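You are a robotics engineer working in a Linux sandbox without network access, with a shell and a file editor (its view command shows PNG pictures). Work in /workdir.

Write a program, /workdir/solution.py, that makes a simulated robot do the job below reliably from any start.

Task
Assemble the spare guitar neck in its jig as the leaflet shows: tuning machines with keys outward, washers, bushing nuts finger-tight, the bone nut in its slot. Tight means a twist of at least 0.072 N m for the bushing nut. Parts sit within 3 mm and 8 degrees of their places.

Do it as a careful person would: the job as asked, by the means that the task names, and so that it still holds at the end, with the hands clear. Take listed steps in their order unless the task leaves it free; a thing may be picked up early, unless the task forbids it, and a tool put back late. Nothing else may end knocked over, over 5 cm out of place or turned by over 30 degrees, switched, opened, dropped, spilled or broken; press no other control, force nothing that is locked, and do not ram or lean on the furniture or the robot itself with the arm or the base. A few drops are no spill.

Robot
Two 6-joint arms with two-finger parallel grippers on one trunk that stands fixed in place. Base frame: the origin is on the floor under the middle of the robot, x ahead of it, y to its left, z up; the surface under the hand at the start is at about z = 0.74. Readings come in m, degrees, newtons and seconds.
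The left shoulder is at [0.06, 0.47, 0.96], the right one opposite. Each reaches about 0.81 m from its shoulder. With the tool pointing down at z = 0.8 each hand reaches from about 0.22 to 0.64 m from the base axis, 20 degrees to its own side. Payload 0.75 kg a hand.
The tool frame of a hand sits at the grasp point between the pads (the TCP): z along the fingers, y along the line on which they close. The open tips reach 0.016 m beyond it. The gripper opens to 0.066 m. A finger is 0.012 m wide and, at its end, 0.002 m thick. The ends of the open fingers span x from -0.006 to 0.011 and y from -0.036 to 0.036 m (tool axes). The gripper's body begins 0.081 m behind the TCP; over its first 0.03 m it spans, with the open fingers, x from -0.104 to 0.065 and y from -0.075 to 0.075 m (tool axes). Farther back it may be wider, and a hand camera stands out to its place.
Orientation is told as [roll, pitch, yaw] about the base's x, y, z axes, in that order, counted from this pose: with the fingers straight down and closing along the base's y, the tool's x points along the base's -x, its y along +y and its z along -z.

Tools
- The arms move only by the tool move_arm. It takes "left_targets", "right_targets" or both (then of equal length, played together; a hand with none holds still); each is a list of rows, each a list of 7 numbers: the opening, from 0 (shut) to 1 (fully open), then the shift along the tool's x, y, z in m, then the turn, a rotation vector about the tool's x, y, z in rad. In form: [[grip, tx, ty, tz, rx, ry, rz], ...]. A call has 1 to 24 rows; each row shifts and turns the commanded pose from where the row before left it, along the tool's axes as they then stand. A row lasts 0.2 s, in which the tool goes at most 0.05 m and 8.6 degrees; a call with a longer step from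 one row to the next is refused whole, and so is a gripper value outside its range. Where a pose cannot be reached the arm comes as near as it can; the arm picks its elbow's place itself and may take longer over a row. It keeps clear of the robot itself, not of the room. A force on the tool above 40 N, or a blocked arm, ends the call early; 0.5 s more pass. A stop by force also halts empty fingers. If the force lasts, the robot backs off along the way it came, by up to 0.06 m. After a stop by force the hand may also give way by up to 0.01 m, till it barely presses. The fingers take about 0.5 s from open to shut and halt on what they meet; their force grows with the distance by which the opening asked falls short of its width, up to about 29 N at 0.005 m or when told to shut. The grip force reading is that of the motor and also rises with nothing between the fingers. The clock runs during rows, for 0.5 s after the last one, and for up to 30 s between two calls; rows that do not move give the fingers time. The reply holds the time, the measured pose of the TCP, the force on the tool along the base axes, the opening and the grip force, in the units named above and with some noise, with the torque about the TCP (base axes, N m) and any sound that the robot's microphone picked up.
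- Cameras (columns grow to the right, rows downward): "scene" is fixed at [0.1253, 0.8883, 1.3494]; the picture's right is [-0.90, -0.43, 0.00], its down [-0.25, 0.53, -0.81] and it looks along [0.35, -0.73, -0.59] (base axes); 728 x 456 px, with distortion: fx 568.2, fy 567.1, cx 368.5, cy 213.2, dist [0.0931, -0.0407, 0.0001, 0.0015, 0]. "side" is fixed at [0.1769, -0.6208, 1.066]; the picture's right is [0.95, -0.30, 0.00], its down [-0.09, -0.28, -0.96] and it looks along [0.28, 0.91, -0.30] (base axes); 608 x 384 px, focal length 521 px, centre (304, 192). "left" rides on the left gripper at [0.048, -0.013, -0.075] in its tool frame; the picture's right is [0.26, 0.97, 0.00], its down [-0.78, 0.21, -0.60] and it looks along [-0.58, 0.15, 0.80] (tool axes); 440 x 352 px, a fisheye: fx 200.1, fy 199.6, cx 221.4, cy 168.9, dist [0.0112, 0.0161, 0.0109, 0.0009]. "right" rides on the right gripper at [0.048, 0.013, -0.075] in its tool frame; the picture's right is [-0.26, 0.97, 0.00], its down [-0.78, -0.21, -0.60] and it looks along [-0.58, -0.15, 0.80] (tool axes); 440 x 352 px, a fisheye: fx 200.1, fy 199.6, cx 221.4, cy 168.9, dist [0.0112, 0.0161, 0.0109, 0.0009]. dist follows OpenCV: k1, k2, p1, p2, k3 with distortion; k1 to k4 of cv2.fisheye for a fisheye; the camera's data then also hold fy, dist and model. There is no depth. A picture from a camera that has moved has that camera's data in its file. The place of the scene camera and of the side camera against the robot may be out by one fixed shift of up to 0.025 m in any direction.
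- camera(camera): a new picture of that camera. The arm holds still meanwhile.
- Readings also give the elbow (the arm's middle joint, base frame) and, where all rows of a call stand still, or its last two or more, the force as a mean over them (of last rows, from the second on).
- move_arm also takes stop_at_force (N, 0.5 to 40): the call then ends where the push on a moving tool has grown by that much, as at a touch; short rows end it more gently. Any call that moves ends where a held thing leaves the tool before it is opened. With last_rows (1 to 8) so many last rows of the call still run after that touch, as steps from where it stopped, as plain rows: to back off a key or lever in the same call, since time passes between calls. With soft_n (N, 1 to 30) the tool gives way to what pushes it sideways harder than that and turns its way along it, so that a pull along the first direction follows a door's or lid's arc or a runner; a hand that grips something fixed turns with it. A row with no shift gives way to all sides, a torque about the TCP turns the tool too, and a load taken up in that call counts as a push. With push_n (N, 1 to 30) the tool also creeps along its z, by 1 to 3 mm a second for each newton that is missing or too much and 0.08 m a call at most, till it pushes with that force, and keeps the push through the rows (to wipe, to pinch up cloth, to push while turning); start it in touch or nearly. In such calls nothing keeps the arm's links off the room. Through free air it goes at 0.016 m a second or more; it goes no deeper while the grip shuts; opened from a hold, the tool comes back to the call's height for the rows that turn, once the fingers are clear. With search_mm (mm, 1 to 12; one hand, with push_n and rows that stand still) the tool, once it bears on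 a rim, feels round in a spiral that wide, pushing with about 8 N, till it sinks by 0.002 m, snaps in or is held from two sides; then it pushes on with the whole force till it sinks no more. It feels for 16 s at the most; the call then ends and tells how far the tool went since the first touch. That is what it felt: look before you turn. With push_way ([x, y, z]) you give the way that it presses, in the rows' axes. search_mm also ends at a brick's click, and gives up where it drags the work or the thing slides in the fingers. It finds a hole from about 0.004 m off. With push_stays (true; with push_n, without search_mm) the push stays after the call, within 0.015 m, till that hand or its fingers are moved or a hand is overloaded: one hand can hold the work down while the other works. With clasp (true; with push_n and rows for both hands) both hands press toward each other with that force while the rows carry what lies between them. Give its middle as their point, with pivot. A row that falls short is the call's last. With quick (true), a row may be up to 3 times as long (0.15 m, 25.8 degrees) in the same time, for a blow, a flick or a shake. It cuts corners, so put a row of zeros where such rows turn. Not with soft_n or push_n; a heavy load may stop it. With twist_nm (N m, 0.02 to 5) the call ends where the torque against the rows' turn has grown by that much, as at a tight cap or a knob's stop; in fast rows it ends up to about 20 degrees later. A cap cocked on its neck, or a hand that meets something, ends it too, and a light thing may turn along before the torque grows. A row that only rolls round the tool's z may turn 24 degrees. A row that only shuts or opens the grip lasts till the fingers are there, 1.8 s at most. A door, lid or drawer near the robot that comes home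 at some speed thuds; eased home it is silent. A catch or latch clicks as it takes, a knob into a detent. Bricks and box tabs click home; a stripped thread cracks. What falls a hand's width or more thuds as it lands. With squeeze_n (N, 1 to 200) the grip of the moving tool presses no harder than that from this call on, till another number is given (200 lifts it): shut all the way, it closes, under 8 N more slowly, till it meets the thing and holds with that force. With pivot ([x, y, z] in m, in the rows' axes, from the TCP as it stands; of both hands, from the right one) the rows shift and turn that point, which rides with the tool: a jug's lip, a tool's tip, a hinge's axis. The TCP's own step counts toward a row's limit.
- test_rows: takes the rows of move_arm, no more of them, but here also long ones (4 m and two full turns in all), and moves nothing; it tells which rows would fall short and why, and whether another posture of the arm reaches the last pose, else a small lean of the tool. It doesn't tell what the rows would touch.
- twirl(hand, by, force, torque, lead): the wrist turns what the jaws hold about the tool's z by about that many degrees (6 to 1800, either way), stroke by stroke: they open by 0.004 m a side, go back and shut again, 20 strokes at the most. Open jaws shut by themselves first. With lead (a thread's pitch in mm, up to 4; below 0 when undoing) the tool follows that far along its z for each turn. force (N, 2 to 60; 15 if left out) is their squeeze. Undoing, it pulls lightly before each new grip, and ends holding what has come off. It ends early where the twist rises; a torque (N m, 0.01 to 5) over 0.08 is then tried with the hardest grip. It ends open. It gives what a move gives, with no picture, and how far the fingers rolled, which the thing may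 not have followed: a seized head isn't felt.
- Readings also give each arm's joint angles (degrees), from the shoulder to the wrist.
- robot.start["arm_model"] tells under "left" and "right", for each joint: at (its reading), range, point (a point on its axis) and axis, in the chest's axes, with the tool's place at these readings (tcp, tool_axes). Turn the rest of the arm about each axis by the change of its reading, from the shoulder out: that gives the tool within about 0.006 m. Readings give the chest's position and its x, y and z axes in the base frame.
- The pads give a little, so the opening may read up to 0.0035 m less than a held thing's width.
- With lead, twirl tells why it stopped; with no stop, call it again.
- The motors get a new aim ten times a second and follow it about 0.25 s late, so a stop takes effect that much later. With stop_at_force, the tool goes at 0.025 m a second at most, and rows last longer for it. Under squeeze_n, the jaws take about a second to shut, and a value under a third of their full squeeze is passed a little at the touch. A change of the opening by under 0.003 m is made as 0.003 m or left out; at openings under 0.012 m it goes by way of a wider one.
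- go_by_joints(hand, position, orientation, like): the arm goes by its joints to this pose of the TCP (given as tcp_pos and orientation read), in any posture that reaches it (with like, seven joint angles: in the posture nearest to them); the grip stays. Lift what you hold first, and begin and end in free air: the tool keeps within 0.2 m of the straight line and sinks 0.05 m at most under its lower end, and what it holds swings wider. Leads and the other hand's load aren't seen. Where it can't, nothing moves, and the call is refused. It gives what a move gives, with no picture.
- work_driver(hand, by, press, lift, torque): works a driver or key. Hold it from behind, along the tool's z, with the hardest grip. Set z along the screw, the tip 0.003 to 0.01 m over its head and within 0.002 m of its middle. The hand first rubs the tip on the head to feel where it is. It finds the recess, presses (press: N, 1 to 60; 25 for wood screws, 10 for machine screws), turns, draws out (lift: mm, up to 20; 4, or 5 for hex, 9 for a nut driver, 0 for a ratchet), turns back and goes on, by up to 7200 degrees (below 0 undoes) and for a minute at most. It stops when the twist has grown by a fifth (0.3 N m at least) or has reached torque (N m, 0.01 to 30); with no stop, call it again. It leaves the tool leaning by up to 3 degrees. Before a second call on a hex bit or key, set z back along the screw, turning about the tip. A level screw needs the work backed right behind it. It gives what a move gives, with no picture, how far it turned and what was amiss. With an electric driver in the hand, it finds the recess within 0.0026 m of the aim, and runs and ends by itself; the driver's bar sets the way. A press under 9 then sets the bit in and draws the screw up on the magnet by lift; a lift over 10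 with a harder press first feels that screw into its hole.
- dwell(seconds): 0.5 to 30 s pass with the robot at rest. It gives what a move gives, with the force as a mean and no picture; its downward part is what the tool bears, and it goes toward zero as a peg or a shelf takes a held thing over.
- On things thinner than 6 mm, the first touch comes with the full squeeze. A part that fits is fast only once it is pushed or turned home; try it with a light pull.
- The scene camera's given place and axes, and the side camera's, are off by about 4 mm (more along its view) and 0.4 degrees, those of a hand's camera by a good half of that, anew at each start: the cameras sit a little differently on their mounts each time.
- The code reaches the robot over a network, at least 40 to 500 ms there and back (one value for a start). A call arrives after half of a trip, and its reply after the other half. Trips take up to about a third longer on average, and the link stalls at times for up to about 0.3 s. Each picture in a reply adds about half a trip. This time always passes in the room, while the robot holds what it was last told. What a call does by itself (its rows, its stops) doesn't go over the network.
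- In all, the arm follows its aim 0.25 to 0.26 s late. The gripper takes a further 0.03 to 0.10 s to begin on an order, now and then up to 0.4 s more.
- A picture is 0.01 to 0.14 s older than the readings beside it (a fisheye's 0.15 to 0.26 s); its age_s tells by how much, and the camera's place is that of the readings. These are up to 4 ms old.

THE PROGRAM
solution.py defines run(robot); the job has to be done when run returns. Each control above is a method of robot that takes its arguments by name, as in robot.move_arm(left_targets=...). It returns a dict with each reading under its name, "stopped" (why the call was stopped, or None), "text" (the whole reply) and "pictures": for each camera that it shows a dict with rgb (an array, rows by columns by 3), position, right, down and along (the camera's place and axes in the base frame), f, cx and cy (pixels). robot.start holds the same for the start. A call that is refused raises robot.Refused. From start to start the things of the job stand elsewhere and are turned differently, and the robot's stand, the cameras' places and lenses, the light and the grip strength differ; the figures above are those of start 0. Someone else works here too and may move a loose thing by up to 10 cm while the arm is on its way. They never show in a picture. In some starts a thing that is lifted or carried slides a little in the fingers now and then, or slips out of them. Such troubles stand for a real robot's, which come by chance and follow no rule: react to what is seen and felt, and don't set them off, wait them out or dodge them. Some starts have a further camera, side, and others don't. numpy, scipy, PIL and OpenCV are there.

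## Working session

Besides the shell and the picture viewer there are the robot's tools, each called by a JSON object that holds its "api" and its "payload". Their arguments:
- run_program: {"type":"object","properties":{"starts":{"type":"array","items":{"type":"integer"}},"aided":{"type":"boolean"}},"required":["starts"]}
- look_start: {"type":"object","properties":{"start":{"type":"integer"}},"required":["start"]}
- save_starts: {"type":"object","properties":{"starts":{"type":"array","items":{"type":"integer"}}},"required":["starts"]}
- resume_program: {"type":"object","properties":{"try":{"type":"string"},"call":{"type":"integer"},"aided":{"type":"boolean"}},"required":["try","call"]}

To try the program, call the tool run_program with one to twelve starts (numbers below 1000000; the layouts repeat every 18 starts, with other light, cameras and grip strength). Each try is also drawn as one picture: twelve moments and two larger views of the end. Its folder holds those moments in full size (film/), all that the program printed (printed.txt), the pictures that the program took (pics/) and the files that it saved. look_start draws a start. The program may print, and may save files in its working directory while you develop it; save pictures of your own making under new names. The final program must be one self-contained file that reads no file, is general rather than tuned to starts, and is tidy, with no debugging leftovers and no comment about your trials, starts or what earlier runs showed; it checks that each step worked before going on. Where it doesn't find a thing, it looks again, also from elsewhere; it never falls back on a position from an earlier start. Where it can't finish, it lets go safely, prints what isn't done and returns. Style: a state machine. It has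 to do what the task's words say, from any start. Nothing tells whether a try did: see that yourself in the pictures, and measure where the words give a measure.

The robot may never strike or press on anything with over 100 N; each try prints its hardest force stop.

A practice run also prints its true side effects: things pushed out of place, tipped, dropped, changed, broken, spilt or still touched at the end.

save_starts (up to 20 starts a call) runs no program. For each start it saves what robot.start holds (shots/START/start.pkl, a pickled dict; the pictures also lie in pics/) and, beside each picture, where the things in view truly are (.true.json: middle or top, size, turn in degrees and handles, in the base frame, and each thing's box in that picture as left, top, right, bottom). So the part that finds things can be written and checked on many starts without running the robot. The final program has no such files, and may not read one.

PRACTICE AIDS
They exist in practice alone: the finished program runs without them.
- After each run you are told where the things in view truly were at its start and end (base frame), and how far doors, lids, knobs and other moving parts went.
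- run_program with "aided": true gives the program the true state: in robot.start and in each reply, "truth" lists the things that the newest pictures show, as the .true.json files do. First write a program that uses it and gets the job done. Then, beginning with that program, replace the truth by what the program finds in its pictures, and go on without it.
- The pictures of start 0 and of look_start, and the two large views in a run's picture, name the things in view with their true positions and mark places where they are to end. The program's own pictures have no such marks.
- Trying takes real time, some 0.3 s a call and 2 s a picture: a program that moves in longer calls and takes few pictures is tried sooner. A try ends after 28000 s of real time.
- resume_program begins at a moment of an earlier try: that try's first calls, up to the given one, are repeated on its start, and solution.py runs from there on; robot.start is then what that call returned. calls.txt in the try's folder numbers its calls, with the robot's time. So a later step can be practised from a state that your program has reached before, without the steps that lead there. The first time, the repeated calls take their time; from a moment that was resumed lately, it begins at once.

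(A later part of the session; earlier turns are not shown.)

```bash
cd /workdir && cat src/a_geometry.py src/b_kit.py
```

```text
"""Assemble the spare guitar neck in its jig.

Lengths are in millimetres and poses are 4 x 4 matrices. The world frame is the jig's: its origin lies on the
table under the middle of the pocket plate, y points to the heel's cradle and z up.
"""
import functools
import itertools

import cv2
import numpy as np
from scipy.optimize import linear_sum_assignment
from scipy.spatial.transform import Rotation

X, Y, Z = np.eye(3)


class Trouble(Exception):
    """A step did not work out; it may be tried again."""


class Stopped(Trouble):
    """The robot ended a move early."""


# ---------------------------------------------------------------- poses

def shift(x=0.0, y=0.0, z=0.0):
    pose = np.eye(4)
    pose[:3, 3] = x, y, z
    return pose


def turn(axis, degrees):
    pose = np.eye(4)
    pose[:3, :3] = cv2.Rodrigues(np.radians(degrees) * np.asarray(axis, float))[0]
    return pose


def inverse(pose):
    result = np.eye(4)
    result[:3, :3] = pose[:3, :3].T
    result[:3, 3] = -pose[:3, 3] @ pose[:3, :3]
    return result


def carry(pose, points):
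    return np.asarray(points, float) @ pose[:3, :3].T + pose[:3, 3]


def nudge(pose, step):
    """Shift a pose and turn it about its own origin; the six numbers are along the outer axes."""
    result = pose.copy()
    result[:3, :3] = cv2.Rodrigues(np.asarray(step[3:], float))[0] @ pose[:3, :3]
    result[:3, 3] += step[:3]
    return result


def step_between(start, end):
    """The step with which nudge takes start to end."""
    return np.r_[end[:3, 3] - start[:3, 3], Rotation.from_matrix(end[:3, :3] @ start[:3, :3].T).as_rotvec()]


def heading(pose):
    return np.degrees(np.arctan2(pose[1, 0], pose[0, 0]))


def tilt_of(pose):
    return np.degrees(np.arccos(np.clip(pose[2, 2], -1, 1)))


def wrap(degrees, period=360.0):
    return (degrees + period / 2) % period - period / 2


def upright(x, y, z, yaw=0.0):
    return shift(x, y, z) @ turn(Z, yaw)


def pointing(yaw, lean):
    """A tool that points down and, by lean degrees, toward yaw. The fingers close across that way."""
    return turn(Z, yaw) @ turn(Y, 180 - lean)


def norm(vectors):
    return np.linalg.norm(vectors, axis=-1)


# ---------------------------------------------------------------- pictures

def sample(image, pixels, interpolation):
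    flat = np.asarray(pixels, np.float32).reshape(-1, 2)
    padded = np.resize(flat, (-(-len(flat) // 512), 512, 2))
    values = cv2.remap(image, padded, None, interpolation, borderMode=cv2.BORDER_REPLICATE)
    return values.reshape(-1, 3)[:len(flat)].reshape(np.shape(pixels)[:-1] + (3,))


class Picture:
    """One picture with its lens and the pose of its camera."""

    def __init__(self, data):
        self.image = np.asarray(data['rgb'], np.float32)
        self.focal = np.array([data['f'], data.get('fy', data['f'])])
        self.centre = np.array([data['cx'], data['cy']]) - 0.5
        self.fisheye = data.get('model') == 'fisheye'
        self.distortion = data.get('dist', [0.0] * 5)
        self.pose = shift(*1000 * np.array(data['position']))
        self.pose[:3, :3] = Rotation.from_matrix(np.array([data['right'], data['down'], data['along']]).T).as_matrix()
        rows, columns = np.indices(self.image.shape[:2])
        self.clear = np.hypot(columns - self.centre[0], rows - self.centre[1]) < (
            1.11 * self.focal[0] if self.fisheye else np.inf)
        self.gain = self._gain()

    @property
    def eye(self):
        return self.pose[:3, 3]

    def _gain(self):
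        """Logarithm of the exposure and colour cast, read off the pale table."""
        pixels = self.image[::3, ::3].reshape(-1, 3)
        logs = np.log(pixels + 8)
        warmth, light = logs[:, 0] - logs[:, 2], logs.mean(1)
        pale = (light > np.percentile(light, 60)) & (warmth > -0.1) & (warmth < 0.42) & (pixels.max(1) < 250)
        if pale.sum() < 100:
            return np.zeros(3)
        pale &= (warmth >= np.percentile(warmth[pale], 30)) & (light >= np.percentile(light[pale], 30))
        return np.median(logs[pale], 0) - COLOURS['table']

    def _bend(self, angle):
        k, square = self.distortion, angle * angle
        return 1 + square * (k[0] + square * (k[1] + square * (k[2] + square * k[3])))

    def project(self, points, pose=None):
        pose = self.pose if pose is None else pose
        local = (np.asarray(points, float) - pose[:3, 3]) @ pose[:3, :3]
        if self.fisheye:
            radius = norm(local[..., :2]) + 1e-9
            angle = np.arctan2(radius, local[..., 2])
            return local[..., :2] * (angle * self._bend(angle) / radius)[..., None] * self.focal + self.centre
        flat = np.clip(local[..., :2] / np.maximum(local[..., 2:], 1e-6), -1, 1)
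        square = (flat * flat).sum(-1, keepdims=True)
        return flat * (1 + square * (self.distortion[0] + square * self.distortion[1])) * self.focal + self.centre

    def rays(self, pixels):
        """Directions of sight through pixels of a hand's camera."""
        flat = (np.asarray(pixels, float) - self.centre) / self.focal
        radius = norm(flat) + 1e-9
        angle = radius
        for _ in range(5):
            angle = radius / self._bend(np.minimum(angle, 1.5))
        local = np.concatenate([flat * (np.sin(angle) / radius)[..., None], np.cos(angle)[..., None]], -1)
        return local @ self.pose[:3, :3].T

    def on_level(self, pixels, height):
        rays = self.rays(pixels)
        return self.eye + rays * ((height - self.eye[2]) / rays[..., 2:])

    def read(self, pixels):
        """Colours at pixels, in an array of their shape."""
        return np.maximum(sample(self.image, pixels, cv2.INTER_CUBIC), 0)

    def _tensor(self):
        logs = cv2.GaussianBlur(np.log(self.image + 30), (0, 0), 0.6)
        logs = cv2.resize(logs, None, fx=2, fy=2, interpolation=cv2.INTER_CUBIC)
        right, down = (cv2.Sobel(logs, -1, *order, scale=0.25) for order in ((1, 0), (0, 1)))
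        return np.stack([(right * right).mean(2), (right * down).mean(2), (down * down).mean(2)], -1)

    def edges(self, pixels):
        """Products of the slopes of brightness at pixels: right by right, right by down and down by down."""
        return sample(self._tensor, 2 * pixels + 0.5, cv2.INTER_LINEAR)

    def balance(self, colours):
        """Logarithms of colours, freed from exposure and cast."""
        return np.log(colours + 8) - self.gain

    def shows(self, pixels, border=3):
        height, width = self.clear.shape
        columns, rows = np.rint(pixels[..., 0]).astype(int), np.rint(pixels[..., 1]).astype(int)
        inside = (columns >= border) & (columns < width - border) & (rows >= border) & (rows < height - border)
        return inside & self.clear[np.clip(rows, 0, height - 1), np.clip(columns, 0, width - 1)]

    def gradient(self, points, normals, pose=None):
        """How far the image of each point goes along its normal for a step of one mm along x, y and z."""
        pixels = self.project(points, pose)
        return np.stack([((self.project(points + 0.01 * axis, pose) - pixels) * normals).sum(-1) * 100
                         for axis in (X, Y, Z)], -1)


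def colour_distance(logs, expected):
    """Squared distance of balanced colours, which forgives shade more than hue."""
    difference = logs - expected
    shade = difference.mean(-1)
    return ((difference - shade[..., None]) ** 2).sum(-1) / 0.16 ** 2 + (shade / 0.55) ** 2


def summit(values, index):
    """Where, between the samples, the peak near index lies in each row of values."""
    rows = np.arange(len(index))
    before, peak, after = values[rows, index - 1], values[rows, index], values[rows, index + 1]
    return index + np.clip(0.5 * (before - after) / np.minimum(before - 2 * peak + after, -1e-6), -1, 1)


# ---------------------------------------------------------------- the kit's shapes

COLOURS = {name: np.log(np.array(rgb) + 8.0) for name, rgb in dict(
    table=(215, 205, 180), jig=(135, 90, 60), board=(180, 120, 65), plate=(58, 84, 138), maple=(238, 192, 118),
    rosewood=(78, 52, 46), felt=(36, 92, 52), hole=(60, 52, 48), plank=(125, 85, 45)).items()}

POSTS = [(x, y) for x in (23.0, -23.0) for y in (40.0, 0.0, -40.0)]
PLATE_TOP, POCKET_FLOOR, POCKET_HALF = 22.0, 19.4, 10.3
BOARD_TOP, PEG_SHOULDER = 7.7, 16.0
REST_TOP = 22.0
HEAD_THICKNESS = 12.8
NECK_SEATED = shift(z=31.0)
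SLOT, SLOT_FLOOR, LIP_TOP, FRETBOARD_TOP = (95.0, 100.3), 18.0, 21.2, 23.5


def rectangle(x0, x1, y0, y1):
    return np.array([[x0, y0], [x1, y0], [x1, y1], [x0, y1]], float)


def circle(radius, count=12):
    angles = np.arange(count) * 2 * np.pi / count
    return radius * np.c_[np.cos(angles), np.sin(angles)]


class Prism:
    """An upright convex prism; a pit is one that is cut into the top of its host."""

    def __init__(self, outline, bottom, top, material=None, edges='', host=None):
        self.outline, self.bottom, self.top = np.asarray(outline, float), bottom, top
        self.material, self.host = material, host
        sides = np.roll(self.outline, -1, 0) - self.outline
        walls = np.c_[sides[:, 1], -sides[:, 0], np.zeros(len(sides))] / norm(sides)[:, None]
        self.normals = np.r_[[Z, -Z], walls]
        self.levels = np.r_[top, -bottom, (walls[:, :2] * self.outline).sum(1)]
        self.upper, self.lower = (np.c_[self.outline, np.full(len(sides), level)] for level in (top, bottom))
        pairs = {'t': (self.upper, np.roll(self.upper, -1, 0)), 'b': (self.lower, np.roll(self.lower, -1, 0)),
                 'v': (self.lower, self.upper)}
        self.edges = [edge for kind in edges for edge in zip(*pairs[kind])]

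    def crossing(self, eye, rays):
        """Distance and face at which each ray enters, and the same where it leaves."""
        slope = rays @ self.normals.T
        distance = (self.levels - self.normals @ eye) / np.where(np.abs(slope) < 1e-12, 1e-12, slope)
        entries, exits = np.where(slope < 0, distance, -np.inf), np.where(slope >= 0, distance, np.inf)
        return entries.max(1), entries.argmax(1), exits.min(1), exits.argmin(1)


class Body:
    """A rigid thing made of prisms, with points strewn along the edges by which it is tracked.

    Its details count only as obstacles.
    """

    def __init__(self, prisms, details=()):
        self.prisms, self.pose = prisms, np.eye(4)
        self.solids = [prism for prism in prisms if prism.host is None] + list(details)
        points, ways = [np.zeros((0, 3))], [np.zeros((0, 3))]
        for start, end in (edge for prism in prisms for edge in prism.edges):
            count = int(np.ceil(norm(end - start)))
            points.append(start + (end - start) * (np.arange(count)[:, None] + 0.5) / count)
            ways.append(np.tile((end - start) / count, (count, 1)))
        self.points, self.ways = np.concatenate(points), np.concatenate(ways)


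def make_jig():
    plate = Prism(rectangle(-40, 40, -62, 62), 10, PLATE_TOP, 'plate', 'tbv')
    pocket = rectangle(-POCKET_HALF, POCKET_HALF, -POCKET_HALF, POCKET_HALF)
    return Body([Prism(rectangle(-42, 42, -79.8, 582.2), 0, 10, 'jig', 'tbv'), plate,
                 Prism(rectangle(-40, 40, 511, 560.5), 10, 29.4, 'felt', 'tbv'),
                 Prism(rectangle(-40, -32.7, 511, 560.5), 29.4, 42.6, 'jig', 'tbv'),
                 Prism(rectangle(32.7, 40, 511, 560.5), 29.4, 42.6, 'jig', 'tbv')]
                + [Prism(pocket + post, POCKET_FLOOR, PLATE_TOP, 'plate', 'tb', plate) for post in POSTS])


def make_board():
    """The parts board with its brass pins, its stepped pegs and the bone nut's pedestal."""
    rows = np.arange(-75, 106, 36)
    return Body([Prism(rectangle(-40, 40, -145, 145), 0, BOARD_TOP, 'board', 'tbv')],
                [Prism(circle(radius, 8) + (x, y), BOARD_TOP, top) for y in rows
                 for x, radius, top in ((-20, 2.3, 16), (20, 5.5, PEG_SHOULDER), (20, 3.3, 21))]
                + [Prism(rectangle(-9, 9, -118, -108), BOARD_TOP, 15)])


def make_neck():
    """The neck's origin lies under the headstock, in the middle of its six holes."""
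    half = [(25.5, -83.4), (38.2, -66.2), (38.8, -15), (37.3, 57.8), (21.8, 89.8)]
    head = Prism([(0, -90.2)] + half + [(-x, y) for x, y in half[::-1]], 0, HEAD_THICKNESS, 'maple', 'tb')
    fretboard = [(21, SLOT[1]), (27.7, 570.7), (-27.7, 570.7), (-21, SLOT[1])]
    shaft = [(21, 89.8)] + fretboard[1:3] + [(-21, 89.8)]
    return Body([head, Prism(fretboard, SLOT_FLOOR, FRETBOARD_TOP, 'rosewood', 't'), Prism(shaft, 6, SLOT_FLOOR, 'maple'),
                 Prism(rectangle(-21, 21, 91.5, SLOT[0]), SLOT_FLOOR, LIP_TOP, 'rosewood')])


def make_rest():
    return Body([Prism(rectangle(-33, 33, 60, 87), 0, REST_TOP, 'felt'),
                 Prism(rectangle(-33, 33, 510, 540), 0, REST_TOP, 'felt'),
                 Prism(rectangle(-21, 21, 85, 515), 0, 6, 'plank')])


def clearance(points, room, bodies):
    """How much more room than they need the points have from the bodies, up to 10 mm."""
    least = 10.0
    for body in bodies:
        local = carry(inverse(body.pose), points)
        low, high = local.min(0) - 16, local.max(0) + 16
        for prism in body.solids:
            if (prism.upper.max(0) > low).all() and (prism.lower.min(0) < high).all():
                least = min(least, ((local @ prism.normals.T - prism.levels).max(1) - room).min())
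    return least


def trace(bodies, eye, rays):
    """Number of the face that each ray meets (0 for the table), its colour and its distance."""
    distance = np.where(rays[:, 2] < -1e-3, eye[2] / np.maximum(-rays[:, 2], 1e-3), np.inf)
    face, colour = np.zeros(len(rays), int), np.tile(COLOURS['table'], (len(rays), 1))
    numbers = {}
    for body in bodies:
        local_eye, local_rays = carry(inverse(body.pose), eye), rays @ body.pose[:3, :3]
        for prism in body.prisms:
            numbers[prism] = number = 32 * (len(numbers) + 1)
            if prism.host is None:
                near, entry, far, _ = prism.crossing(local_eye, local_rays)
                met = (near < far) & (near > 0) & (near < distance)
                distance[met], face[met] = near[met], number + entry[met]
                colour[met] = COLOURS[prism.material] - 0.45 * (entry[met, None] > 0)
            else:
                over = np.flatnonzero(face == numbers[prism.host])
                near, entry, far, way_out = prism.crossing(local_eye, local_rays[over])
                met = (near < far) & (entry == 0)
                face[over[met]] = number + way_out[met] * (prism.material != 'hole')
                colour[over[met]] = COLOURS[prism.material] - 0.2 - 0.6 * (way_out[met, None] > 1)
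    return face, colour, distance


def visible_edges(picture, bodies, spacing=5.0, room=3.0):
    """Points on the bodies' edges that the picture should show well, with the colours on either side."""
    points = np.concatenate([carry(body.pose, body.points) for body in bodies])
    ways = np.concatenate([body.ways @ body.pose[:3, :3].T for body in bodies])
    owner = np.concatenate([np.full(len(body.points), index) for index, body in enumerate(bodies)])
    pixels = picture.project(points)
    along = picture.project(points + ways) - pixels
    length = norm(along) + 1e-9
    chosen = np.diff(np.floor(np.cumsum(np.minimum(length, spacing)) / spacing), prepend=-1) > 0
    chosen &= picture.shows(pixels, 5)
    points, owner, pixels = points[chosen], owner[chosen], pixels[chosen]
    normals = along[chosen, ::-1] / length[chosen, None] * [-1, 1]
    across = np.array([-room, -room / 2, -0.15, 0.15, room / 2, room])
    rays = picture.rays(pixels[:, None] + across[:, None] * normals[:, None]).reshape(-1, 3)
    face, colour, distance = trace(bodies, picture.eye, rays)
    face, colour, distance = face.reshape(-1, 6), colour.reshape(-1, 6, 3), distance.reshape(-1, 6)
    good = (face[:, :3] == face[:, 2:3]).all(1) & (face[:, 3:] == face[:, 3:4]).all(1) & (face[:, 2] != face[:, 3])
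    good &= np.abs(colour[:, 1] - colour[:, 4]).max(1) > 0.1
    good &= np.abs(distance[:, 2:4].min(1) - norm(points - picture.eye)) < 5
    return points[good], owner[good], pixels[good], normals[good], colour[good, 1], colour[good, 4]


def match_edges(picture, pixels, normals, before, after, reach):
    """How far along its normal each edge is found, and how much that is to be trusted."""
    across = np.arange(-reach - 3, reach + 3.01, 0.5)
    line = pixels[:, None] + across[:, None] * normals[:, None]
    sideways = 1.5 * (normals[:, ::-1] * [1, -1])[:, None]
    profile = (picture.read(line - sideways) + picture.read(line) + picture.read(line + sideways)) / 3
    logs = picture.balance(profile)

    def mean(values, offsets):
        return sum(values[:, 6 + offset:len(across) - 6 + offset] for offset in offsets) / len(offsets)

    first, second = mean(logs, (-5, -4, -3)), mean(logs, (3, 4, 5))
    likeness = np.exp(-0.25 * (colour_distance(first, before[:, None]) + colour_distance(second, after[:, None])))
    change = (after - before)[:, None]
    likeness *= np.clip(((second - first) * change).sum(2) / (change ** 2).sum(2) / 0.6, 0, 1)
    way = np.exp(after) - np.exp(before)
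    slope = ((mean(profile, (1, 2)) - mean(profile, (-2, -1))) * (way / norm(way)[:, None])[:, None]).sum(2)
    inner, places = slope[:, 1:-1], across[7:-7]
    peaks = (inner > slope[:, :-2]) & (inner >= slope[:, 2:]) & (inner > 4)
    score = peaks * likeness[:, 1:-1] * np.sqrt(np.maximum(inner, 0)) * np.exp(-0.5 * (places / (0.8 * reach)) ** 2)
    best, rows = score.argmax(1) + 1, np.arange(len(pixels))
    trust = np.minimum(1, 2 * likeness[rows, best]) * np.clip(slope[rows, best] / 25, 0.1, 1)
    trust *= (score.max(1) > 0) & (likeness[rows, best] > 0.12)
    return across[6] + 0.5 * summit(slope, best), trust


def align(picture, bodies, covariance):
    """Move the camera and the bodies, whose steps have this covariance, till their edges lie on the picture's.

    Returns the steps, the information that the picture gave on them and the share of each body's edges that fit.
    """
    starts = [picture.pose] + [body.pose for body in bodies]
    prior = np.linalg.inv(covariance + 1e-12 * np.eye(len(covariance)))
    steps, reach, rounds = np.zeros(len(prior)), None, 0
    while rounds < 2:
        points, owner, pixels, normals, before, after = visible_edges(picture, bodies)
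        if len(points) < 12:
            return steps, 0 * prior, [(0, 0)] * len(bodies)
        slope = picture.gradient(points, normals)
        jacobian = np.hstack([-slope, -np.cross(points - picture.eye, slope)]
                             + [np.c_[slope, np.cross(points - body.pose[:3, 3], slope)] * (owner == index)[:, None]
                                for index, body in enumerate(bodies)])
        spread = np.percentile(np.sqrt(((jacobian @ covariance) * jacobian).sum(1)), 90)
        reach = np.clip(round(3 * spread), 3, 30) if reach is None else max(round(0.6 * reach), 3)
        rounds += reach == 3
        found, trust = match_edges(picture, pixels, normals, before, after, reach)
        change = np.zeros(len(prior))
        for scale in np.geomspace(reach, max(0.5, reach / 6), 8):
            weights = trust / (1 + ((found - jacobian @ change) / scale) ** 2) ** 2 / scale ** 2
            information = jacobian.T @ (jacobian * weights[:, None])
            change = np.linalg.solve(information + prior, jacobian.T @ (weights * found) - prior @ steps)
        steps = steps + change
        for index, thing in enumerate([picture] + bodies):
            thing.pose = nudge(starts[index], steps[6 * index:6 * index + 6])
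    fits = (trust > 0) & (np.abs(found - jacobian @ change) < 0.8)
    return steps, information, [(fits[owner == index].sum(), (owner == index).sum()) for index in range(len(bodies))]


def search_body(picture, body, yaws, area, cell=4.0):
    """Slide and turn the colours of the body's top faces over the picture: score and pose of the best place."""
    grid = np.stack(np.meshgrid(np.arange(area[0], area[1], cell), np.arange(area[2], area[3], cell), [0.0],
                                indexing='ij'), -1)[:, :, 0]
    solids = sorted((prism for prism in body.prisms if prism.host is None and prism.edges), key=lambda p: p.top)
    layers = []
    for height, material in [(-body.pose[2, 3], 'table')] + [(prism.top, prism.material) for prism in solids]:
        pixels = picture.project(grid + (body.pose[2, 3] + height) * Z)
        likeness = np.exp(-0.25 * colour_distance(picture.balance(picture.read(pixels)), COLOURS[material]))
        layers.append(np.where(picture.shows(pixels), likeness, 0.3).astype(np.float32))
    corners = np.concatenate([prism.upper for prism in solids])
    middle = (corners.min(0) + corners.max(0)) / 2 * [1, 1, 0]
    best = (-1.0, None)
    for yaw in yaws:
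        pose = turn(Z, yaw) @ shift(*-middle)
        half = np.ceil(np.abs(carry(pose, corners)[:, :2]).max(0) / cell).astype(int) + 4
        labels = np.zeros(2 * half + 1, np.uint8)
        for index, prism in enumerate(solids):
            outline = np.rint(16 * (carry(pose, prism.upper)[:, :2] / cell + half)[:, ::-1]).astype(np.int32)
            cv2.fillConvexPoly(labels, outline, index + 1, shift=4)
        masks = [(labels == 0) & (cv2.dilate(labels, np.ones((7, 7))) > 0)]
        masks += [labels == index + 1 for index in range(len(solids))]
        shares = np.sqrt([mask.sum() for mask in masks])
        score = 1.0
        for layer, mask, share in zip(layers, masks, shares):
            mean = cv2.filter2D(layer, -1, mask.astype(np.float32) / max(share ** 2, 1), borderType=cv2.BORDER_CONSTANT)
            score = score * (mean + 0.02) ** (share / shares.sum())
        if score.max() > best[0]:
            place = grid[np.unravel_index(score.argmax(), score.shape)]
            best = (float(score.max()), shift(place[0], place[1], body.pose[2, 3]) @ pose)
    return best
```

```bash
cd /workdir && cat src/c_hand.py
```

```text
# ---------------------------------------------------------------- the arms' and hands' build

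SIDES = {'left': -1, 'right': 1}
UPPER_ARM, FOREARM, HAND_LENGTH = np.array([60.0, 0.0, 300.0]), 300.0, 199.5
JOINT_RANGE = np.radians([(-170, 170), (-100, 68), (20, 155), (-80, 80), (17, 118), (-164, 164)])
FULL_OPENING = 66.0
TIP_Z, TIP_X = 15.8, (-1.5, 8.3)
TIP = np.array([np.mean(TIP_X), 0.0, TIP_Z])
HAND_CORNERS = np.array([(-104, 0, -81), (65, 0, -81), (0, -75, -81), (0, 75, -81), (0, 0, 0)], float)
DOWN = pointing(0, 0)


def shoulder(side):
    return np.array([60.0, -470.0 * SIDES[side], 960.0])


def links(side, joints):
    """Poses of the six links in the base frame, each with its origin on its joint's axis."""
    angles = np.degrees(joints)
    frames = [shift(*shoulder(side)) @ turn(Z, angles[0])]
    for offset, axis, angle in zip((0 * Z, UPPER_ARM, FOREARM * Z, 0 * Z, 0 * Z), (Y, Y, Z, Y, Z), angles[1:]):
        frames.append(frames[-1] @ shift(*offset) @ turn(axis, angle))
    return frames


def forward(side, joints):
    return links(side, joints)[-1] @ shift(z=HAND_LENGTH)


def backward(side, pose):
    """Joint angles for a tool pose in the base frame, with the arm stretched out where it is too far."""
    wrist = pose[:3, 3] - HAND_LENGTH * pose[:3, 2] - shoulder(side)
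    upper, crook = norm(UPPER_ARM), np.arctan2(UPPER_ARM[0], UPPER_ARM[2])
    bend = np.arccos(np.clip((wrist @ wrist - upper ** 2 - FOREARM ** 2) / (2 * upper * FOREARM), -1, 1))
    swing = np.arctan2(wrist[1], wrist[0])
    lift = np.arctan2(norm(wrist[:2]), wrist[2]) - np.arctan2(FOREARM * np.sin(bend), upper + FOREARM * np.cos(bend))
    rest = (turn(Z, np.degrees(swing)) @ turn(Y, np.degrees(lift + bend)))[:3, :3].T @ pose[:3, :3]
    return np.array([swing, lift - crook, bend + crook, np.arctan2(rest[1, 2], rest[0, 2]),
                     np.arccos(np.clip(rest[2, 2], -1, 1)), np.arctan2(rest[2, 1], -rest[2, 0])])


def weight_torques(side, joints, load):
    """What the arm's own weight and a load in kg put on each joint, in N m."""
    frames = links(side, joints)
    masses = [(1, 0.8, 0.65 * UPPER_ARM), (2, 0.75, 0.55 * FOREARM * Z), (5, 0.9, np.array([-10.0, 0, 80])),
              (5, load, HAND_LENGTH * Z)]
    torques = np.zeros(6)
    for link, mass, centre in masses:
        place = carry(frames[link], centre)
        for joint in range(1, link + 1):
            lever, axis = place - frames[joint][:3, 3], frames[joint][:3, 2 if joint in (3, 5) else 1]
            torques[joint] += 9.81e-3 * mass * (lever[0] * axis[1] - lever[1] * axis[0])
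    return torques


def finger_point(sign, opening, depth, front, outer):
    """A point on one of a finger's four long edges, depth behind its tip, in tool axes."""
    depth = np.asarray(depth, float)
    x = TIP_X[1] + 0.197 * depth if front else TIP_X[0] - 0.36 * depth
    y = opening / 2 + (2 + 0.44 * depth if outer else 0.1 * depth)
    return np.stack([x, sign * y, TIP_Z - depth], -1)


def finger_outline(opening):
    """Points along the fingers' outline as the hand's own camera sees it, and directions that keep the finger on the right."""
    points, ways = [], []
    share = np.linspace(0.12, 0.88, 12)[:, None]
    for sign in (-1, 1):
        for start, end in ((finger_point(sign, opening, 0, True, False), finger_point(sign, opening, 0, False, False)),
                           finger_point(sign, opening, (0, 45), False, False),
                           finger_point(sign, opening, (22, 0), True, True)):
            points.append(start + (end - start) * share)
            ways.append(np.tile(sign * (start - end) / norm(end - start), (len(share), 1)))
    return np.concatenate(points), np.concatenate(ways)


def hide_fingers(picture, tool, opening):
    """Mark the part of a hand's picture that its own fingers cover."""
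    covered = np.zeros(picture.clear.shape, np.uint8)
    for sign in (-1, 1):
        wedge = np.concatenate([finger_point(sign, opening, np.linspace(0, 100, 12), front, outer)
                                for front in (True, False) for outer in (True, False)])
        knuckle = [(x, sign * (opening / 2 + y), z) for x, z in ((20, -32), (24, -40), (24, -90)) for y in (4, 18, 30)]
        for points in (wedge[wedge[:, 2] > -35], wedge[wedge[:, 2] < -25], knuckle):
            pixels = np.rint(picture.project(carry(tool, points))).astype(np.int32)
            cv2.fillConvexPoly(covered, cv2.convexHull(pixels), 1)
    picture.clear &= cv2.dilate(covered, np.ones((5, 5))) == 0


@functools.lru_cache(64)
def hand_points(side, opening):
    """Points on the outside of the hand, in tool axes, and the room that each needs."""
    depths = np.r_[0:16:2, 16:100:5]
    points = [finger_point(sign, opening, depths, front, outer) * share
              + finger_point(sign, opening, depths, not front, outer) * (1 - share)
              for sign in (-1, 1) for outer in (True, False) for front, share in ((True, 1), (True, 0.5), (False, 1))]
    lens = 13 * SIDES[side]
    for x, y, z in (((20, 30), (-opening / 2 - 32, opening / 2 + 32), (-60, -30)), ((-25, 25), (-75, 75), (-125, -81)),
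                    ((-104, -55), (-24, 24), (-125, -81)), ((33, 65), (lens - 17, lens + 17), (-105, -70))):
        ticks = [np.linspace(low, high, int((high - low) / 9) + 2) for low, high in (x, y, z)]
        box = np.stack(np.meshgrid(*ticks), -1).reshape(-1, 3)
        points.append(box[((box == box.min(0)) | (box == box.max(0))).any(1)])
    points = np.concatenate(points)
    return points, np.clip((TIP_Z - points[:, 2]) / 12, 0, 6)


# ---------------------------------------------------------------- where the hands truly are

class Calibration:
    """Kalman filter for the errors of both arms and for the poses of the things that are tracked.

    Each arm has offsets and sag at its joints, a shifted base, a shifted camera and a small local error, which
    fades as the arm goes away from where it last took a picture.
    """

    OFFSET, SAG, BASE, MOUNT, LOCAL = (slice(6 * index, 6 * index + 6) for index in range(5))
    SPREAD = np.r_[np.radians([0.4, 0.7, 0.7, 1.2, 2.5, 3.5]), np.radians([1e-3, 0.05, 0.1, 0.5, 0.5, 0.5]),
                   6, 3, 3, np.radians([0.3, 0.3, 0.3]), 2.5, 2.5, 2.5, np.radians([0.25, 0.25, 0.25]),
                   0.35, 0.35, 0.35, np.radians([0.09, 0.09, 0.09])]

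    def __init__(self, start, bodies):
        self.bodies, self.base = bodies, shift(z=-740)
        self.errors = {side: np.zeros(30) for side in SIDES}
        self.rows = {'left': slice(0, 30), 'right': slice(30, 60)}
        self.last_look = {side: np.zeros(6) for side in SIDES}
        self.loads = {side: 0.0 for side in SIDES}
        self.mounts = {side: inverse(read_pose(start, side)) @ Picture(start['pictures'][side]).pose for side in SIDES}
        self.covariance = np.diag(np.r_[self.SPREAD, self.SPREAD, np.zeros(6 * len(bodies))] ** 2)

    def set_origin(self, origin):
        """Make a roughly known pose the origin of the world."""
        self.base = inverse(origin) @ self.base
        for axis, spread in ((0, 30), (1, 30), (2, 5), (5, np.radians(5))):
            common = np.zeros(len(self.covariance))
            for side in SIDES:
                step = spread * np.eye(6)[axis]
                common[self.rows[side]][self.BASE] = step + np.r_[np.cross(step[3:], self._root(side)[:3, 3]), 0, 0, 0]
            self.covariance += np.outer(common, common)

    def loosen(self, body, spread):
        """Forget what was learnt of a body's pose; it is now known to this spread in mm and degrees."""
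        rows = 60 + 6 * self.bodies.index(body) + np.arange(6)
        self.covariance[rows], self.covariance[:, rows] = 0, 0
        self.covariance[rows, rows] = np.r_[spread[:3], np.radians(spread[3:])] ** 2

    def shoulder(self, side):
        return self._root(side)[:3, 3] + self.errors[side][self.BASE][:3]

    def _root(self, side):
        return self.base @ shift(*shoulder(side))

    def _stand(self, side, errors):
        return nudge(self._root(side), errors[self.BASE]) @ shift(*-shoulder(side))

    def to_base(self, side):
        return inverse(self._stand(side, self.errors[side]))

    def torques(self, side, joints):
        return weight_torques(side, joints, self.loads[side])

    def _fading(self, side, joints):
        return np.exp(-norm(joints - self.last_look[side]) / 0.6)

    def tool(self, side, joints, errors=None, torques=None):
        """True pose of the tool when the joints read thus."""
        errors = self.errors[side] if errors is None else errors
        torques = self.torques(side, joints) if torques is None else torques
        true_joints = joints + errors[self.OFFSET] + errors[self.SAG] * torques
        return nudge(self._stand(side, errors) @ forward(side, true_joints),
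                     errors[self.LOCAL] * self._fading(side, joints))

    def joints(self, side, pose, exact=True):
        """What the joints read when the tool truly has this pose."""
        errors, to_base = self.errors[side], self.to_base(side)
        joints = backward(side, to_base @ pose) - errors[self.OFFSET]
        if exact:
            sag = errors[self.SAG] * self.torques(side, joints)
            local = errors[self.LOCAL] * self._fading(side, joints - sag)
            joints = backward(side, to_base @ nudge(pose, -local)) - errors[self.OFFSET] - sag
        return joints

    def mount(self, side, errors=None):
        return nudge(self.mounts[side], (self.errors[side] if errors is None else errors)[self.MOUNT])

    def camera(self, side, joints, errors=None, torques=None):
        return self.tool(side, joints, errors, torques) @ self.mount(side, errors)

    def _camera_jacobian(self, side, joints):
        torques = self.torques(side, joints)
        now = self.camera(side, joints, None, torques)
        jacobian = np.zeros((6, len(self.covariance)))
        for index, step in enumerate(np.diag(1e-3 * self.SPREAD)):
            moved = self.camera(side, joints, self.errors[side] + step, torques)
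            jacobian[:, self.rows[side].start + index] = step_between(now, moved) / step[index]
        return jacobian

    def _correct(self, change):
        for side in SIDES:
            self.errors[side] = self.errors[side] + change[self.rows[side]]

    def _sharpen(self, jacobian, information):
        across = self.covariance @ jacobian.T
        gain = np.linalg.solve(np.eye(len(jacobian)) + information @ jacobian @ across, information)
        self.covariance = self.covariance - across @ gain @ across.T
        self.covariance = (self.covariance + self.covariance.T) / 2

    def _arrive(self, side, joints, strain):
        """Let the local error fade on the way to a new picture; strain widens it for a loaded arm."""
        rows = np.arange(len(self.covariance))[self.rows[side]][self.LOCAL]
        fading = 0.0 if strain > 1 else 0.97 * self._fading(side, joints)
        self.errors[side][self.LOCAL] *= fading
        self.covariance[rows] *= fading
        self.covariance[:, rows] *= fading
        self.covariance[rows, rows] += (1 - fading ** 2) * (strain * self.SPREAD[self.LOCAL]) ** 2
        self.last_look[side] = joints

    def absorb_points(self, side, joints, picture, points, pixels, spread):
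        """Learn from points of the world that are seen at these pixels."""
        self._arrive(side, joints, 1)
        camera = self._camera_jacobian(side, joints)
        picture.pose = self.camera(side, joints)
        slopes = np.concatenate([picture.gradient(points, axis) for axis in np.eye(2)])
        levers = np.tile(points - picture.eye, (2, 1))
        jacobian = -np.c_[slopes, np.cross(levers, slopes)] @ camera
        self._sharpen(jacobian, np.eye(len(jacobian)) / spread ** 2)
        self._correct(self.covariance @ jacobian.T @ (pixels - picture.project(points)).T.ravel() / spread ** 2)
        picture.pose = self.camera(side, joints)

    def absorb_edges(self, side, joints, picture, bodies, strain=1.0):
        """Learn from the edges of these bodies in a hand's picture. Returns how many fit and were due, by body."""
        self._arrive(side, joints, strain)
        identity = np.eye(len(self.covariance))
        jacobian = np.concatenate([self._camera_jacobian(side, joints)]
                                  + [identity[60 + 6 * self.bodies.index(body):][:6] for body in bodies])
        covariance = jacobian @ self.covariance @ jacobian.T + 1e-12 * np.eye(len(jacobian))
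        picture.pose, starts = self.camera(side, joints), [body.pose for body in bodies]
        steps, information, fits = align(picture, bodies, covariance)
        fitting, due = np.sum(fits, 0)
        if fitting < max(25, 0.35 * due):
            for body, start in zip(bodies, starts):
                body.pose = start
            picture.pose = self.camera(side, joints)
            return {}
        gain = self.covariance @ jacobian.T @ np.linalg.inv(covariance)
        self._correct(gain @ steps)
        for _ in range(2):
            self._correct(gain[:, :6] @ step_between(self.camera(side, joints), picture.pose))
        self._sharpen(jacobian, information / 4)
        return dict(zip(bodies, fits))

    def absorb_fingers(self, side, views):
        """Learn how the camera sits against the fingers from pictures of them: (picture, opening) pairs."""
        mount, prior = self.mount(side), np.diag(self.SPREAD[self.MOUNT] ** -2.0)
        steps = np.zeros(6)
        for reach in (12, 8, 5, 3, 2, 2):
            pose, rows, found = nudge(mount, steps), [], []
            for picture, opening in views:
                points, ways = finger_outline(opening)
                pixels = picture.project(points, pose)
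                along = picture.project(points + 0.1 * ways, pose) - pixels
                normals = along[:, ::-1] * [-1, 1] / norm(along)[:, None]
                across = np.arange(-reach - 1, reach + 1.01, 0.25)
                light = picture.read(pixels[:, None] + across[:, None] * normals[:, None]).mean(2)
                slope = (light[:, :-6] - light[:, 6:]) * (light[:, 6:] < 110)
                best = slope[:, 1:-1].argmax(1) + 1
                sharp = slope.max(1) > 30
                gradient = picture.gradient(points, normals, pose)
                rows.append(-np.c_[gradient, np.cross(points - pose[:3, 3], gradient)][sharp])
                found.append((across[3] + 0.25 * summit(slope, best))[sharp])
            rows, found, change = np.concatenate(rows), np.concatenate(found), np.zeros(6)
            for scale in np.geomspace(reach, reach / 5, 6):
                weights = 1 / (1 + ((found - rows @ change) / scale) ** 2) ** 2 / scale ** 2
                information = rows.T @ (rows * weights[:, None])
                change = np.linalg.solve(information + prior, rows.T @ (weights * found) - prior @ steps)
            steps = steps + change
        if (np.abs(found - rows @ change) < 0.5).sum() < 25 * len(views):
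            return False
        jacobian = np.eye(len(self.covariance))[self.rows[side]][self.MOUNT]
        across = self.covariance @ jacobian.T
        self._correct(across @ np.linalg.solve(jacobian @ across, steps))
        self._sharpen(jacobian, information / (2 * len(views)))
        return True


def read_pose(reply, side):
    pose = shift(*1000 * np.array(reply[side + '_tcp_pos']))
    pose[:3, :3] = Rotation.from_euler('xyz', reply[side + '_orientation'], degrees=True).as_matrix() @ DOWN[:3, :3]
    return pose
```

```bash
cd /workdir && cat src/d_arm.py
```

```text
# ---------------------------------------------------------------- moving an arm

SAFE_HEIGHT, APPROACH = 80.0, 15.0
SHORTEST_REACH, LONGEST_REACH = 140.0, 597.0
ROW_SHIFT, ROW_TURN = 42.0, np.radians(7.8)


class Friction:
    """How far each joint comes to rest from its command, by its load and the way it last went; learnt as it goes."""

    def __init__(self):
        self.terms = np.radians([(0, 0, -0.28, 0), (0, 0.14, -0.28, -0.058), (0, 0.14, -0.3, -0.058),
                                 (0, 0.7, -0.2, 0), (0, 0.7, -0.22, 0), (0, 0.7, -0.35, 0)])
        spreads = np.radians([(0.1, 0, 0.1, 0)] + [(0.2, 0.02, 0.15, 0.015)] * 2 + [(0.1, 0.3, 0.1, 0.1)] * 3)
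        self.covariance = np.array([np.diag(spread ** 2) for spread in spreads])

    @staticmethod
    def _features(torques, ways):
        return np.c_[np.ones(6), torques, ways, ways * np.abs(torques)]

    def lag(self, torques, ways):
        return (self.terms * self._features(torques, ways)).sum(1)

    def learn(self, torques, ways, lag, moved):
        surprise = np.clip(lag - self.lag(torques, ways), -0.006, 0.006)
        for joint, features in enumerate(self._features(torques, ways)):
            if moved[joint]:
                covariance = self.covariance[joint] + np.diag(np.radians([0.02, 0, 0.01, 0]) ** 2)
                gain = covariance @ features / (features @ covariance @ features + np.radians(0.08) ** 2)
                self.terms[joint] += gain * surprise[joint]
                self.covariance[joint] = covariance - np.outer(gain, features @ covariance)


class Arm:
    """One arm, moved by the true pose of its tool in the world."""

    SLACK = np.radians([0.02, 0.02, 0.04, 0.12, 0.1, 0.2])
    RAMP = np.radians([0.3, 0.3, 0.5, 0.6, 0.6, 1.0])

    def __init__(self, robot, side, calibration):
        self.robot, self.side, self.calibration = robot, side, calibration
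        self.friction, self.ways = Friction(), np.zeros(6)
        self.command, self.grip = read_pose(robot.start, side), 1.0
        self.load_depth, self.calls = 0.0, 0
        self._note(robot.start)

    def _note(self, reply):
        self.reply = reply
        self.aimed = self.joints = backward(self.side, read_pose(reply, self.side))
        self.opening = 1000 * reply[self.side + '_gripper_width']
        self.grip_force = reply[self.side + '_gripper_force']

    @property
    def pose(self):
        return self.calibration.tool(self.side, self.joints)

    def reaches(self, pose):
        if self.stretch(pose) > LONGEST_REACH:
            return False
        corners = carry(self.calibration.to_base(self.side) @ pose, HAND_CORNERS) - shoulder(self.side)
        in_stand = (corners @ (1, 0, 0.6) < 43) & (corners[:, 2] < -92)
        if in_stand.any() or norm(corners[:, :2]).min() < SHORTEST_REACH:
            return False
        joints = self.calibration.joints(self.side, pose, exact=False)
        return bool((joints > JOINT_RANGE[:, 0]).all() and (joints < JOINT_RANGE[:, 1]).all())

    def stretch(self, pose):
        """Distance from the shoulder to the wrist."""
        return norm(pose[:3, 3] - HAND_LENGTH * pose[:3, 2] - self.calibration.shoulder(self.side))

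    def bearing(self, point):
        """Direction from the shoulder to a point, seen from above."""
        way = np.asarray(point)[:2] - self.calibration.shoulder(self.side)[:2]
        return np.degrees(np.arctan2(way[1], way[0]))

    def least_lean(self, poses_for):
        """The smallest lean of the tool with which it reaches all the poses that poses_for gives for that lean."""
        return next((lean for lean in range(0, 46, 2) if all(map(self.reaches, poses_for(lean)))), np.inf)

    def within_reach(self, pose):
        """The pose, drawn toward the shoulder as far as the arm's length asks."""
        excess = max(self.stretch(pose) - LONGEST_REACH, 0.0)
        way = pose[:3, 3] - HAND_LENGTH * pose[:3, 2] - self.calibration.shoulder(self.side)
        return shift(*-1.05 * excess * way[:2] / norm(way[:2])) @ pose

    def rows_to(self, commands, opening=None):
        """Rows that take the command through these joint angles, split where a step is too long."""
        self.grip = self.grip if opening is None else opening / FULL_OPENING
        rows = []
        for joints in commands:
            start, goal = backward(self.side, self.command), forward(self.side, joints)
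            step = step_between(self.command, goal)
            count = int(max(norm(step[:3]) / ROW_SHIFT, norm(step[3:]) / ROW_TURN)) + 1
            for index in range(1, count + 1):
                pose = goal if index == count else forward(self.side, start + (joints - start) * index / count)
                step = step_between(np.eye(4), inverse(self.command) @ pose)
                rows.append([self.grip, *map(float, step[:3] / 1000), *map(float, step[3:])])
                self.command = pose
        return rows

    def still(self, count):
        return [[self.grip, 0.0, 0.0, 0.0, 0.0, 0.0, 0.0]] * count

    def send(self, rows, **options):
        for first in range(0, len(rows), 24):
            self.calls += 1
            self._note(self.robot.move_arm(**{self.side + '_targets': rows[first:first + 24]}, **options))
            if self.reply['stopped']:
                reason = self.reply['stopped']
                self.stay()
                raise Stopped(reason)

    def stay(self):
        """Command the arm to remain where it is, without pressing on anything."""
        self.ways = np.zeros(6)
        lag = self.friction.lag(self.calibration.torques(self.side, self.joints), self.ways)
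        try:
            self.anchor(forward(self.side, self.joints - lag))
        except self.robot.Refused:
            self.command = read_pose(self.reply, self.side)

    def anchor(self, command):
        """Give the robot the command in absolute terms, so that both sides agree on it."""
        angles = Rotation.from_matrix(command[:3, :3] @ DOWN[:3, :3].T).as_euler('xyz', degrees=True)
        self._note(self.robot.go_by_joints(hand=self.side, position=[float(value) for value in command[:3, 3] / 1000],
                                           orientation=[float(angle) for angle in angles],
                                           like=self.reply[self.side + '_joint angles']))
        self.command, self.calls = command, 0

    def commands_for(self, path, onward=False):
        """Commands under which the joints, with their sag and friction, read as on this path.

        On an onward move, joints that keep their direction also keep the lag that they have.
        """
        held, commands = self.aimed, []
        rest = held - backward(self.side, self.command) - self.friction.lag(self.calibration.torques(self.side, held), self.ways)
        for joints in path:
            change = joints - held
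            steady = (change * self.ways > 0) & (onward | (rest == 0))
            moving = steady | (np.abs(change) > self.SLACK)
            self.ways = np.where(moving, np.sign(change), self.ways)
            held, rest = np.where(moving, joints, held), np.where(moving & ~steady, 0.0, rest)
            commands.append(held - self.friction.lag(self.calibration.torques(self.side, held), self.ways) - rest)
        return commands

    def follow(self, path, opening=None, free=True, pause=1, lead=0, **options):
        """Take the joints along a path, lead rows after the fingers. A move through free air teaches the friction."""
        before, rows = self.joints, self.rows_to(self.commands_for(path), opening)
        self.send(self.still(lead) + rows + self.still(pause), **options)
        if free:
            self._learn(before)
        else:
            self.aimed = path[-1]

    def _learn(self, before):
        self.friction.learn(self.calibration.torques(self.side, self.joints), self.ways,
                            self.joints - backward(self.side, self.command),
                            (self.joints - before) * self.ways > 3 * self.SLACK)

    def line(self, start, end, pace=30.0):
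        """Joint angles along a straight line between two poses, pace mm apart at the most."""
        step = step_between(start, end)
        count = int(max(norm(step[:3]) / pace, norm(step[3:]) / np.radians(pace / 4.5))) + 1
        return [self.calibration.joints(self.side, self.within_reach(nudge(start, step * index / count)))
                for index in range(1, count + 1)]

    def eased(self, path):
        """The path with a slow end, which makes the joints come to rest alike each time."""
        change = path[-1] - (path[-2] if len(path) > 1 else self.aimed)
        ramp = np.clip(change, -self.RAMP, self.RAMP)
        return path[:-1] + [path[-1] - ramp * share for share in (1, 2 / 3, 1 / 3, 0)]

    def slide(self, pose, opening=None, pace=30.0):
        self.follow(self.eased(self.line(self.calibration.tool(self.side, self.aimed), pose, pace)), opening)

    def work(self, poses, opening=None, pace=4.0, **options):
        """Aim the tool along poses while it touches something; the soft joints press by what it falls short."""
        starts = [self.calibration.tool(self.side, self.aimed)] + poses[:-1]
        path = [joints for start, end in zip(starts, poses) for joints in self.line(start, end, pace)]
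        self.follow(path, opening, False, **options)

    def sink(self, pose, pace=2.0):
        """Go on slowly, straight down from a landing."""
        path = self.line(shift(z=(self.pose - pose)[2, 3]) @ pose, pose, pace)
        self.send(self.rows_to(self.commands_for(path, onward=True)) + self.still(1))

    def standoff(self, pose, height=APPROACH, point=TIP):
        """A pose above this one, turned about a point of the tool so that every joint has to move on the way down.

        Joints that have just moved some way come to rest most alike.
        """
        centre = carry(pose, point)
        axis = carry(turn(Z, self.bearing(centre)), (1, -1, 1))
        return shift(*centre + height * Z) @ turn(axis, 0.2 * height) @ shift(*-centre) @ pose

    def glide(self, pose, free=True):
        """A short move, which the robot makes in one smooth sweep."""
        before, commands = self.joints, self.commands_for([self.calibration.joints(self.side, pose)])
        try:
            self.anchor(forward(self.side, commands[0]))
            self.send(self.still(1))
        except self.robot.Refused:
            self.send(self.rows_to(commands) + self.still(1))
        if free:
            self._learn(before)

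    def approach(self, pose, point=TIP):
        """Come to rest just above a pose, with every joint already on its way there."""
        if self.stretch(pose) > LONGEST_REACH + 6:
            raise Trouble(f'the {self.side} arm does not reach that far')
        first = self.standoff(pose, APPROACH, point)
        if norm(step_between(self.pose, first) * [1, 1, 1, 200, 200, 200]) > 5:
            self.glide(first)
        self.glide(self.standoff(pose, APPROACH / 2, point))

    def land(self, pose, tolerance=0.7, press=0.0, tries=4):
        """Come down on a pose from above, anew till the readings put the fingertips within tolerance.

        With press, the tool aims that much deeper, so as to be sure to touch what lies there.
        """
        aim = shift(z=-press) @ pose
        for attempt in range(tries):
            self.approach(aim)
            self.glide(aim, free=False)
            miss = carry(self.pose, TIP) - carry(pose, TIP)
            if norm([miss[0], miss[1], 0.5 * (miss[2] - np.clip(miss[2], -press, 0))]) < tolerance * (1 + attempt / 4):
                break
            aim = shift(*-0.4 * np.clip(miss, -2, 2) * [1, 1, not press and miss[2] < 2]) @ aim
        return miss

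    def aloft(self, pose):
        """The pose, raised till the hand and its load pass over everything on the table."""
        lowest = carry(pose, hand_points(self.side, self.opening)[0])[:, 2].min()
        lowest = min(lowest, carry(pose, TIP)[2] - self.load_depth)
        return self.within_reach(shift(z=max(SAFE_HEIGHT - lowest, 0.0)) @ pose)

    def travel(self, pose, opening=None, pace=36.0):
        """Go up, across at a safe height and down to a pose."""
        if self.calls > 12 and norm(self.aloft(self.pose)[:3, 3] - self.pose[:3, 3]) < 1:
            self.anchor(self.command)
        start, end = self.aloft(self.pose), self.aloft(pose)
        path = self.line(self.pose, start, pace) if start[2, 3] > self.pose[2, 3] + 1 else []
        first, last = (self.calibration.joints(self.side, each) for each in (start, end))
        count = int(max(norm(end[:3, 3] - start[:3, 3]) / pace, np.abs(last - first).max() / np.radians(pace / 5))) + 1
        for index in range(1, count + 1):
            between = self.calibration.tool(self.side, first + (last - first) * index / count)
            path.append(self.calibration.joints(self.side, self.aloft(between)))
        if end[2, 3] > pose[2, 3] + 1:
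            path += self.line(end, pose, pace * 0.6)
        self.follow(self.eased(path), opening)

    def bear(self, mass):
        """From now on the hand carries this mass in kg."""
        self.calibration.loads[self.side] = mass
        self.ways = np.zeros(6)

    def overlook(self, x, y, height, yaw, lean):
        """Take the camera to a place, or as near as the arm reaches."""
        tool = pointing(yaw, lean)
        self.travel(self.within_reach(shift(*(x, y, height) - (tool @ self.calibration.mount(self.side))[:3, 3]) @ tool),
                    FULL_OPENING)

    def set_opening(self, opening, **options):
        self.grip = opening / FULL_OPENING
        self.send(self.still(3), **options)

    def picture(self):
        picture = Picture(self.robot.camera(camera=self.side)['pictures'][self.side])
        picture.pose = self.calibration.camera(self.side, self.joints)
        hide_fingers(picture, self.pose, self.opening)
        return picture
```

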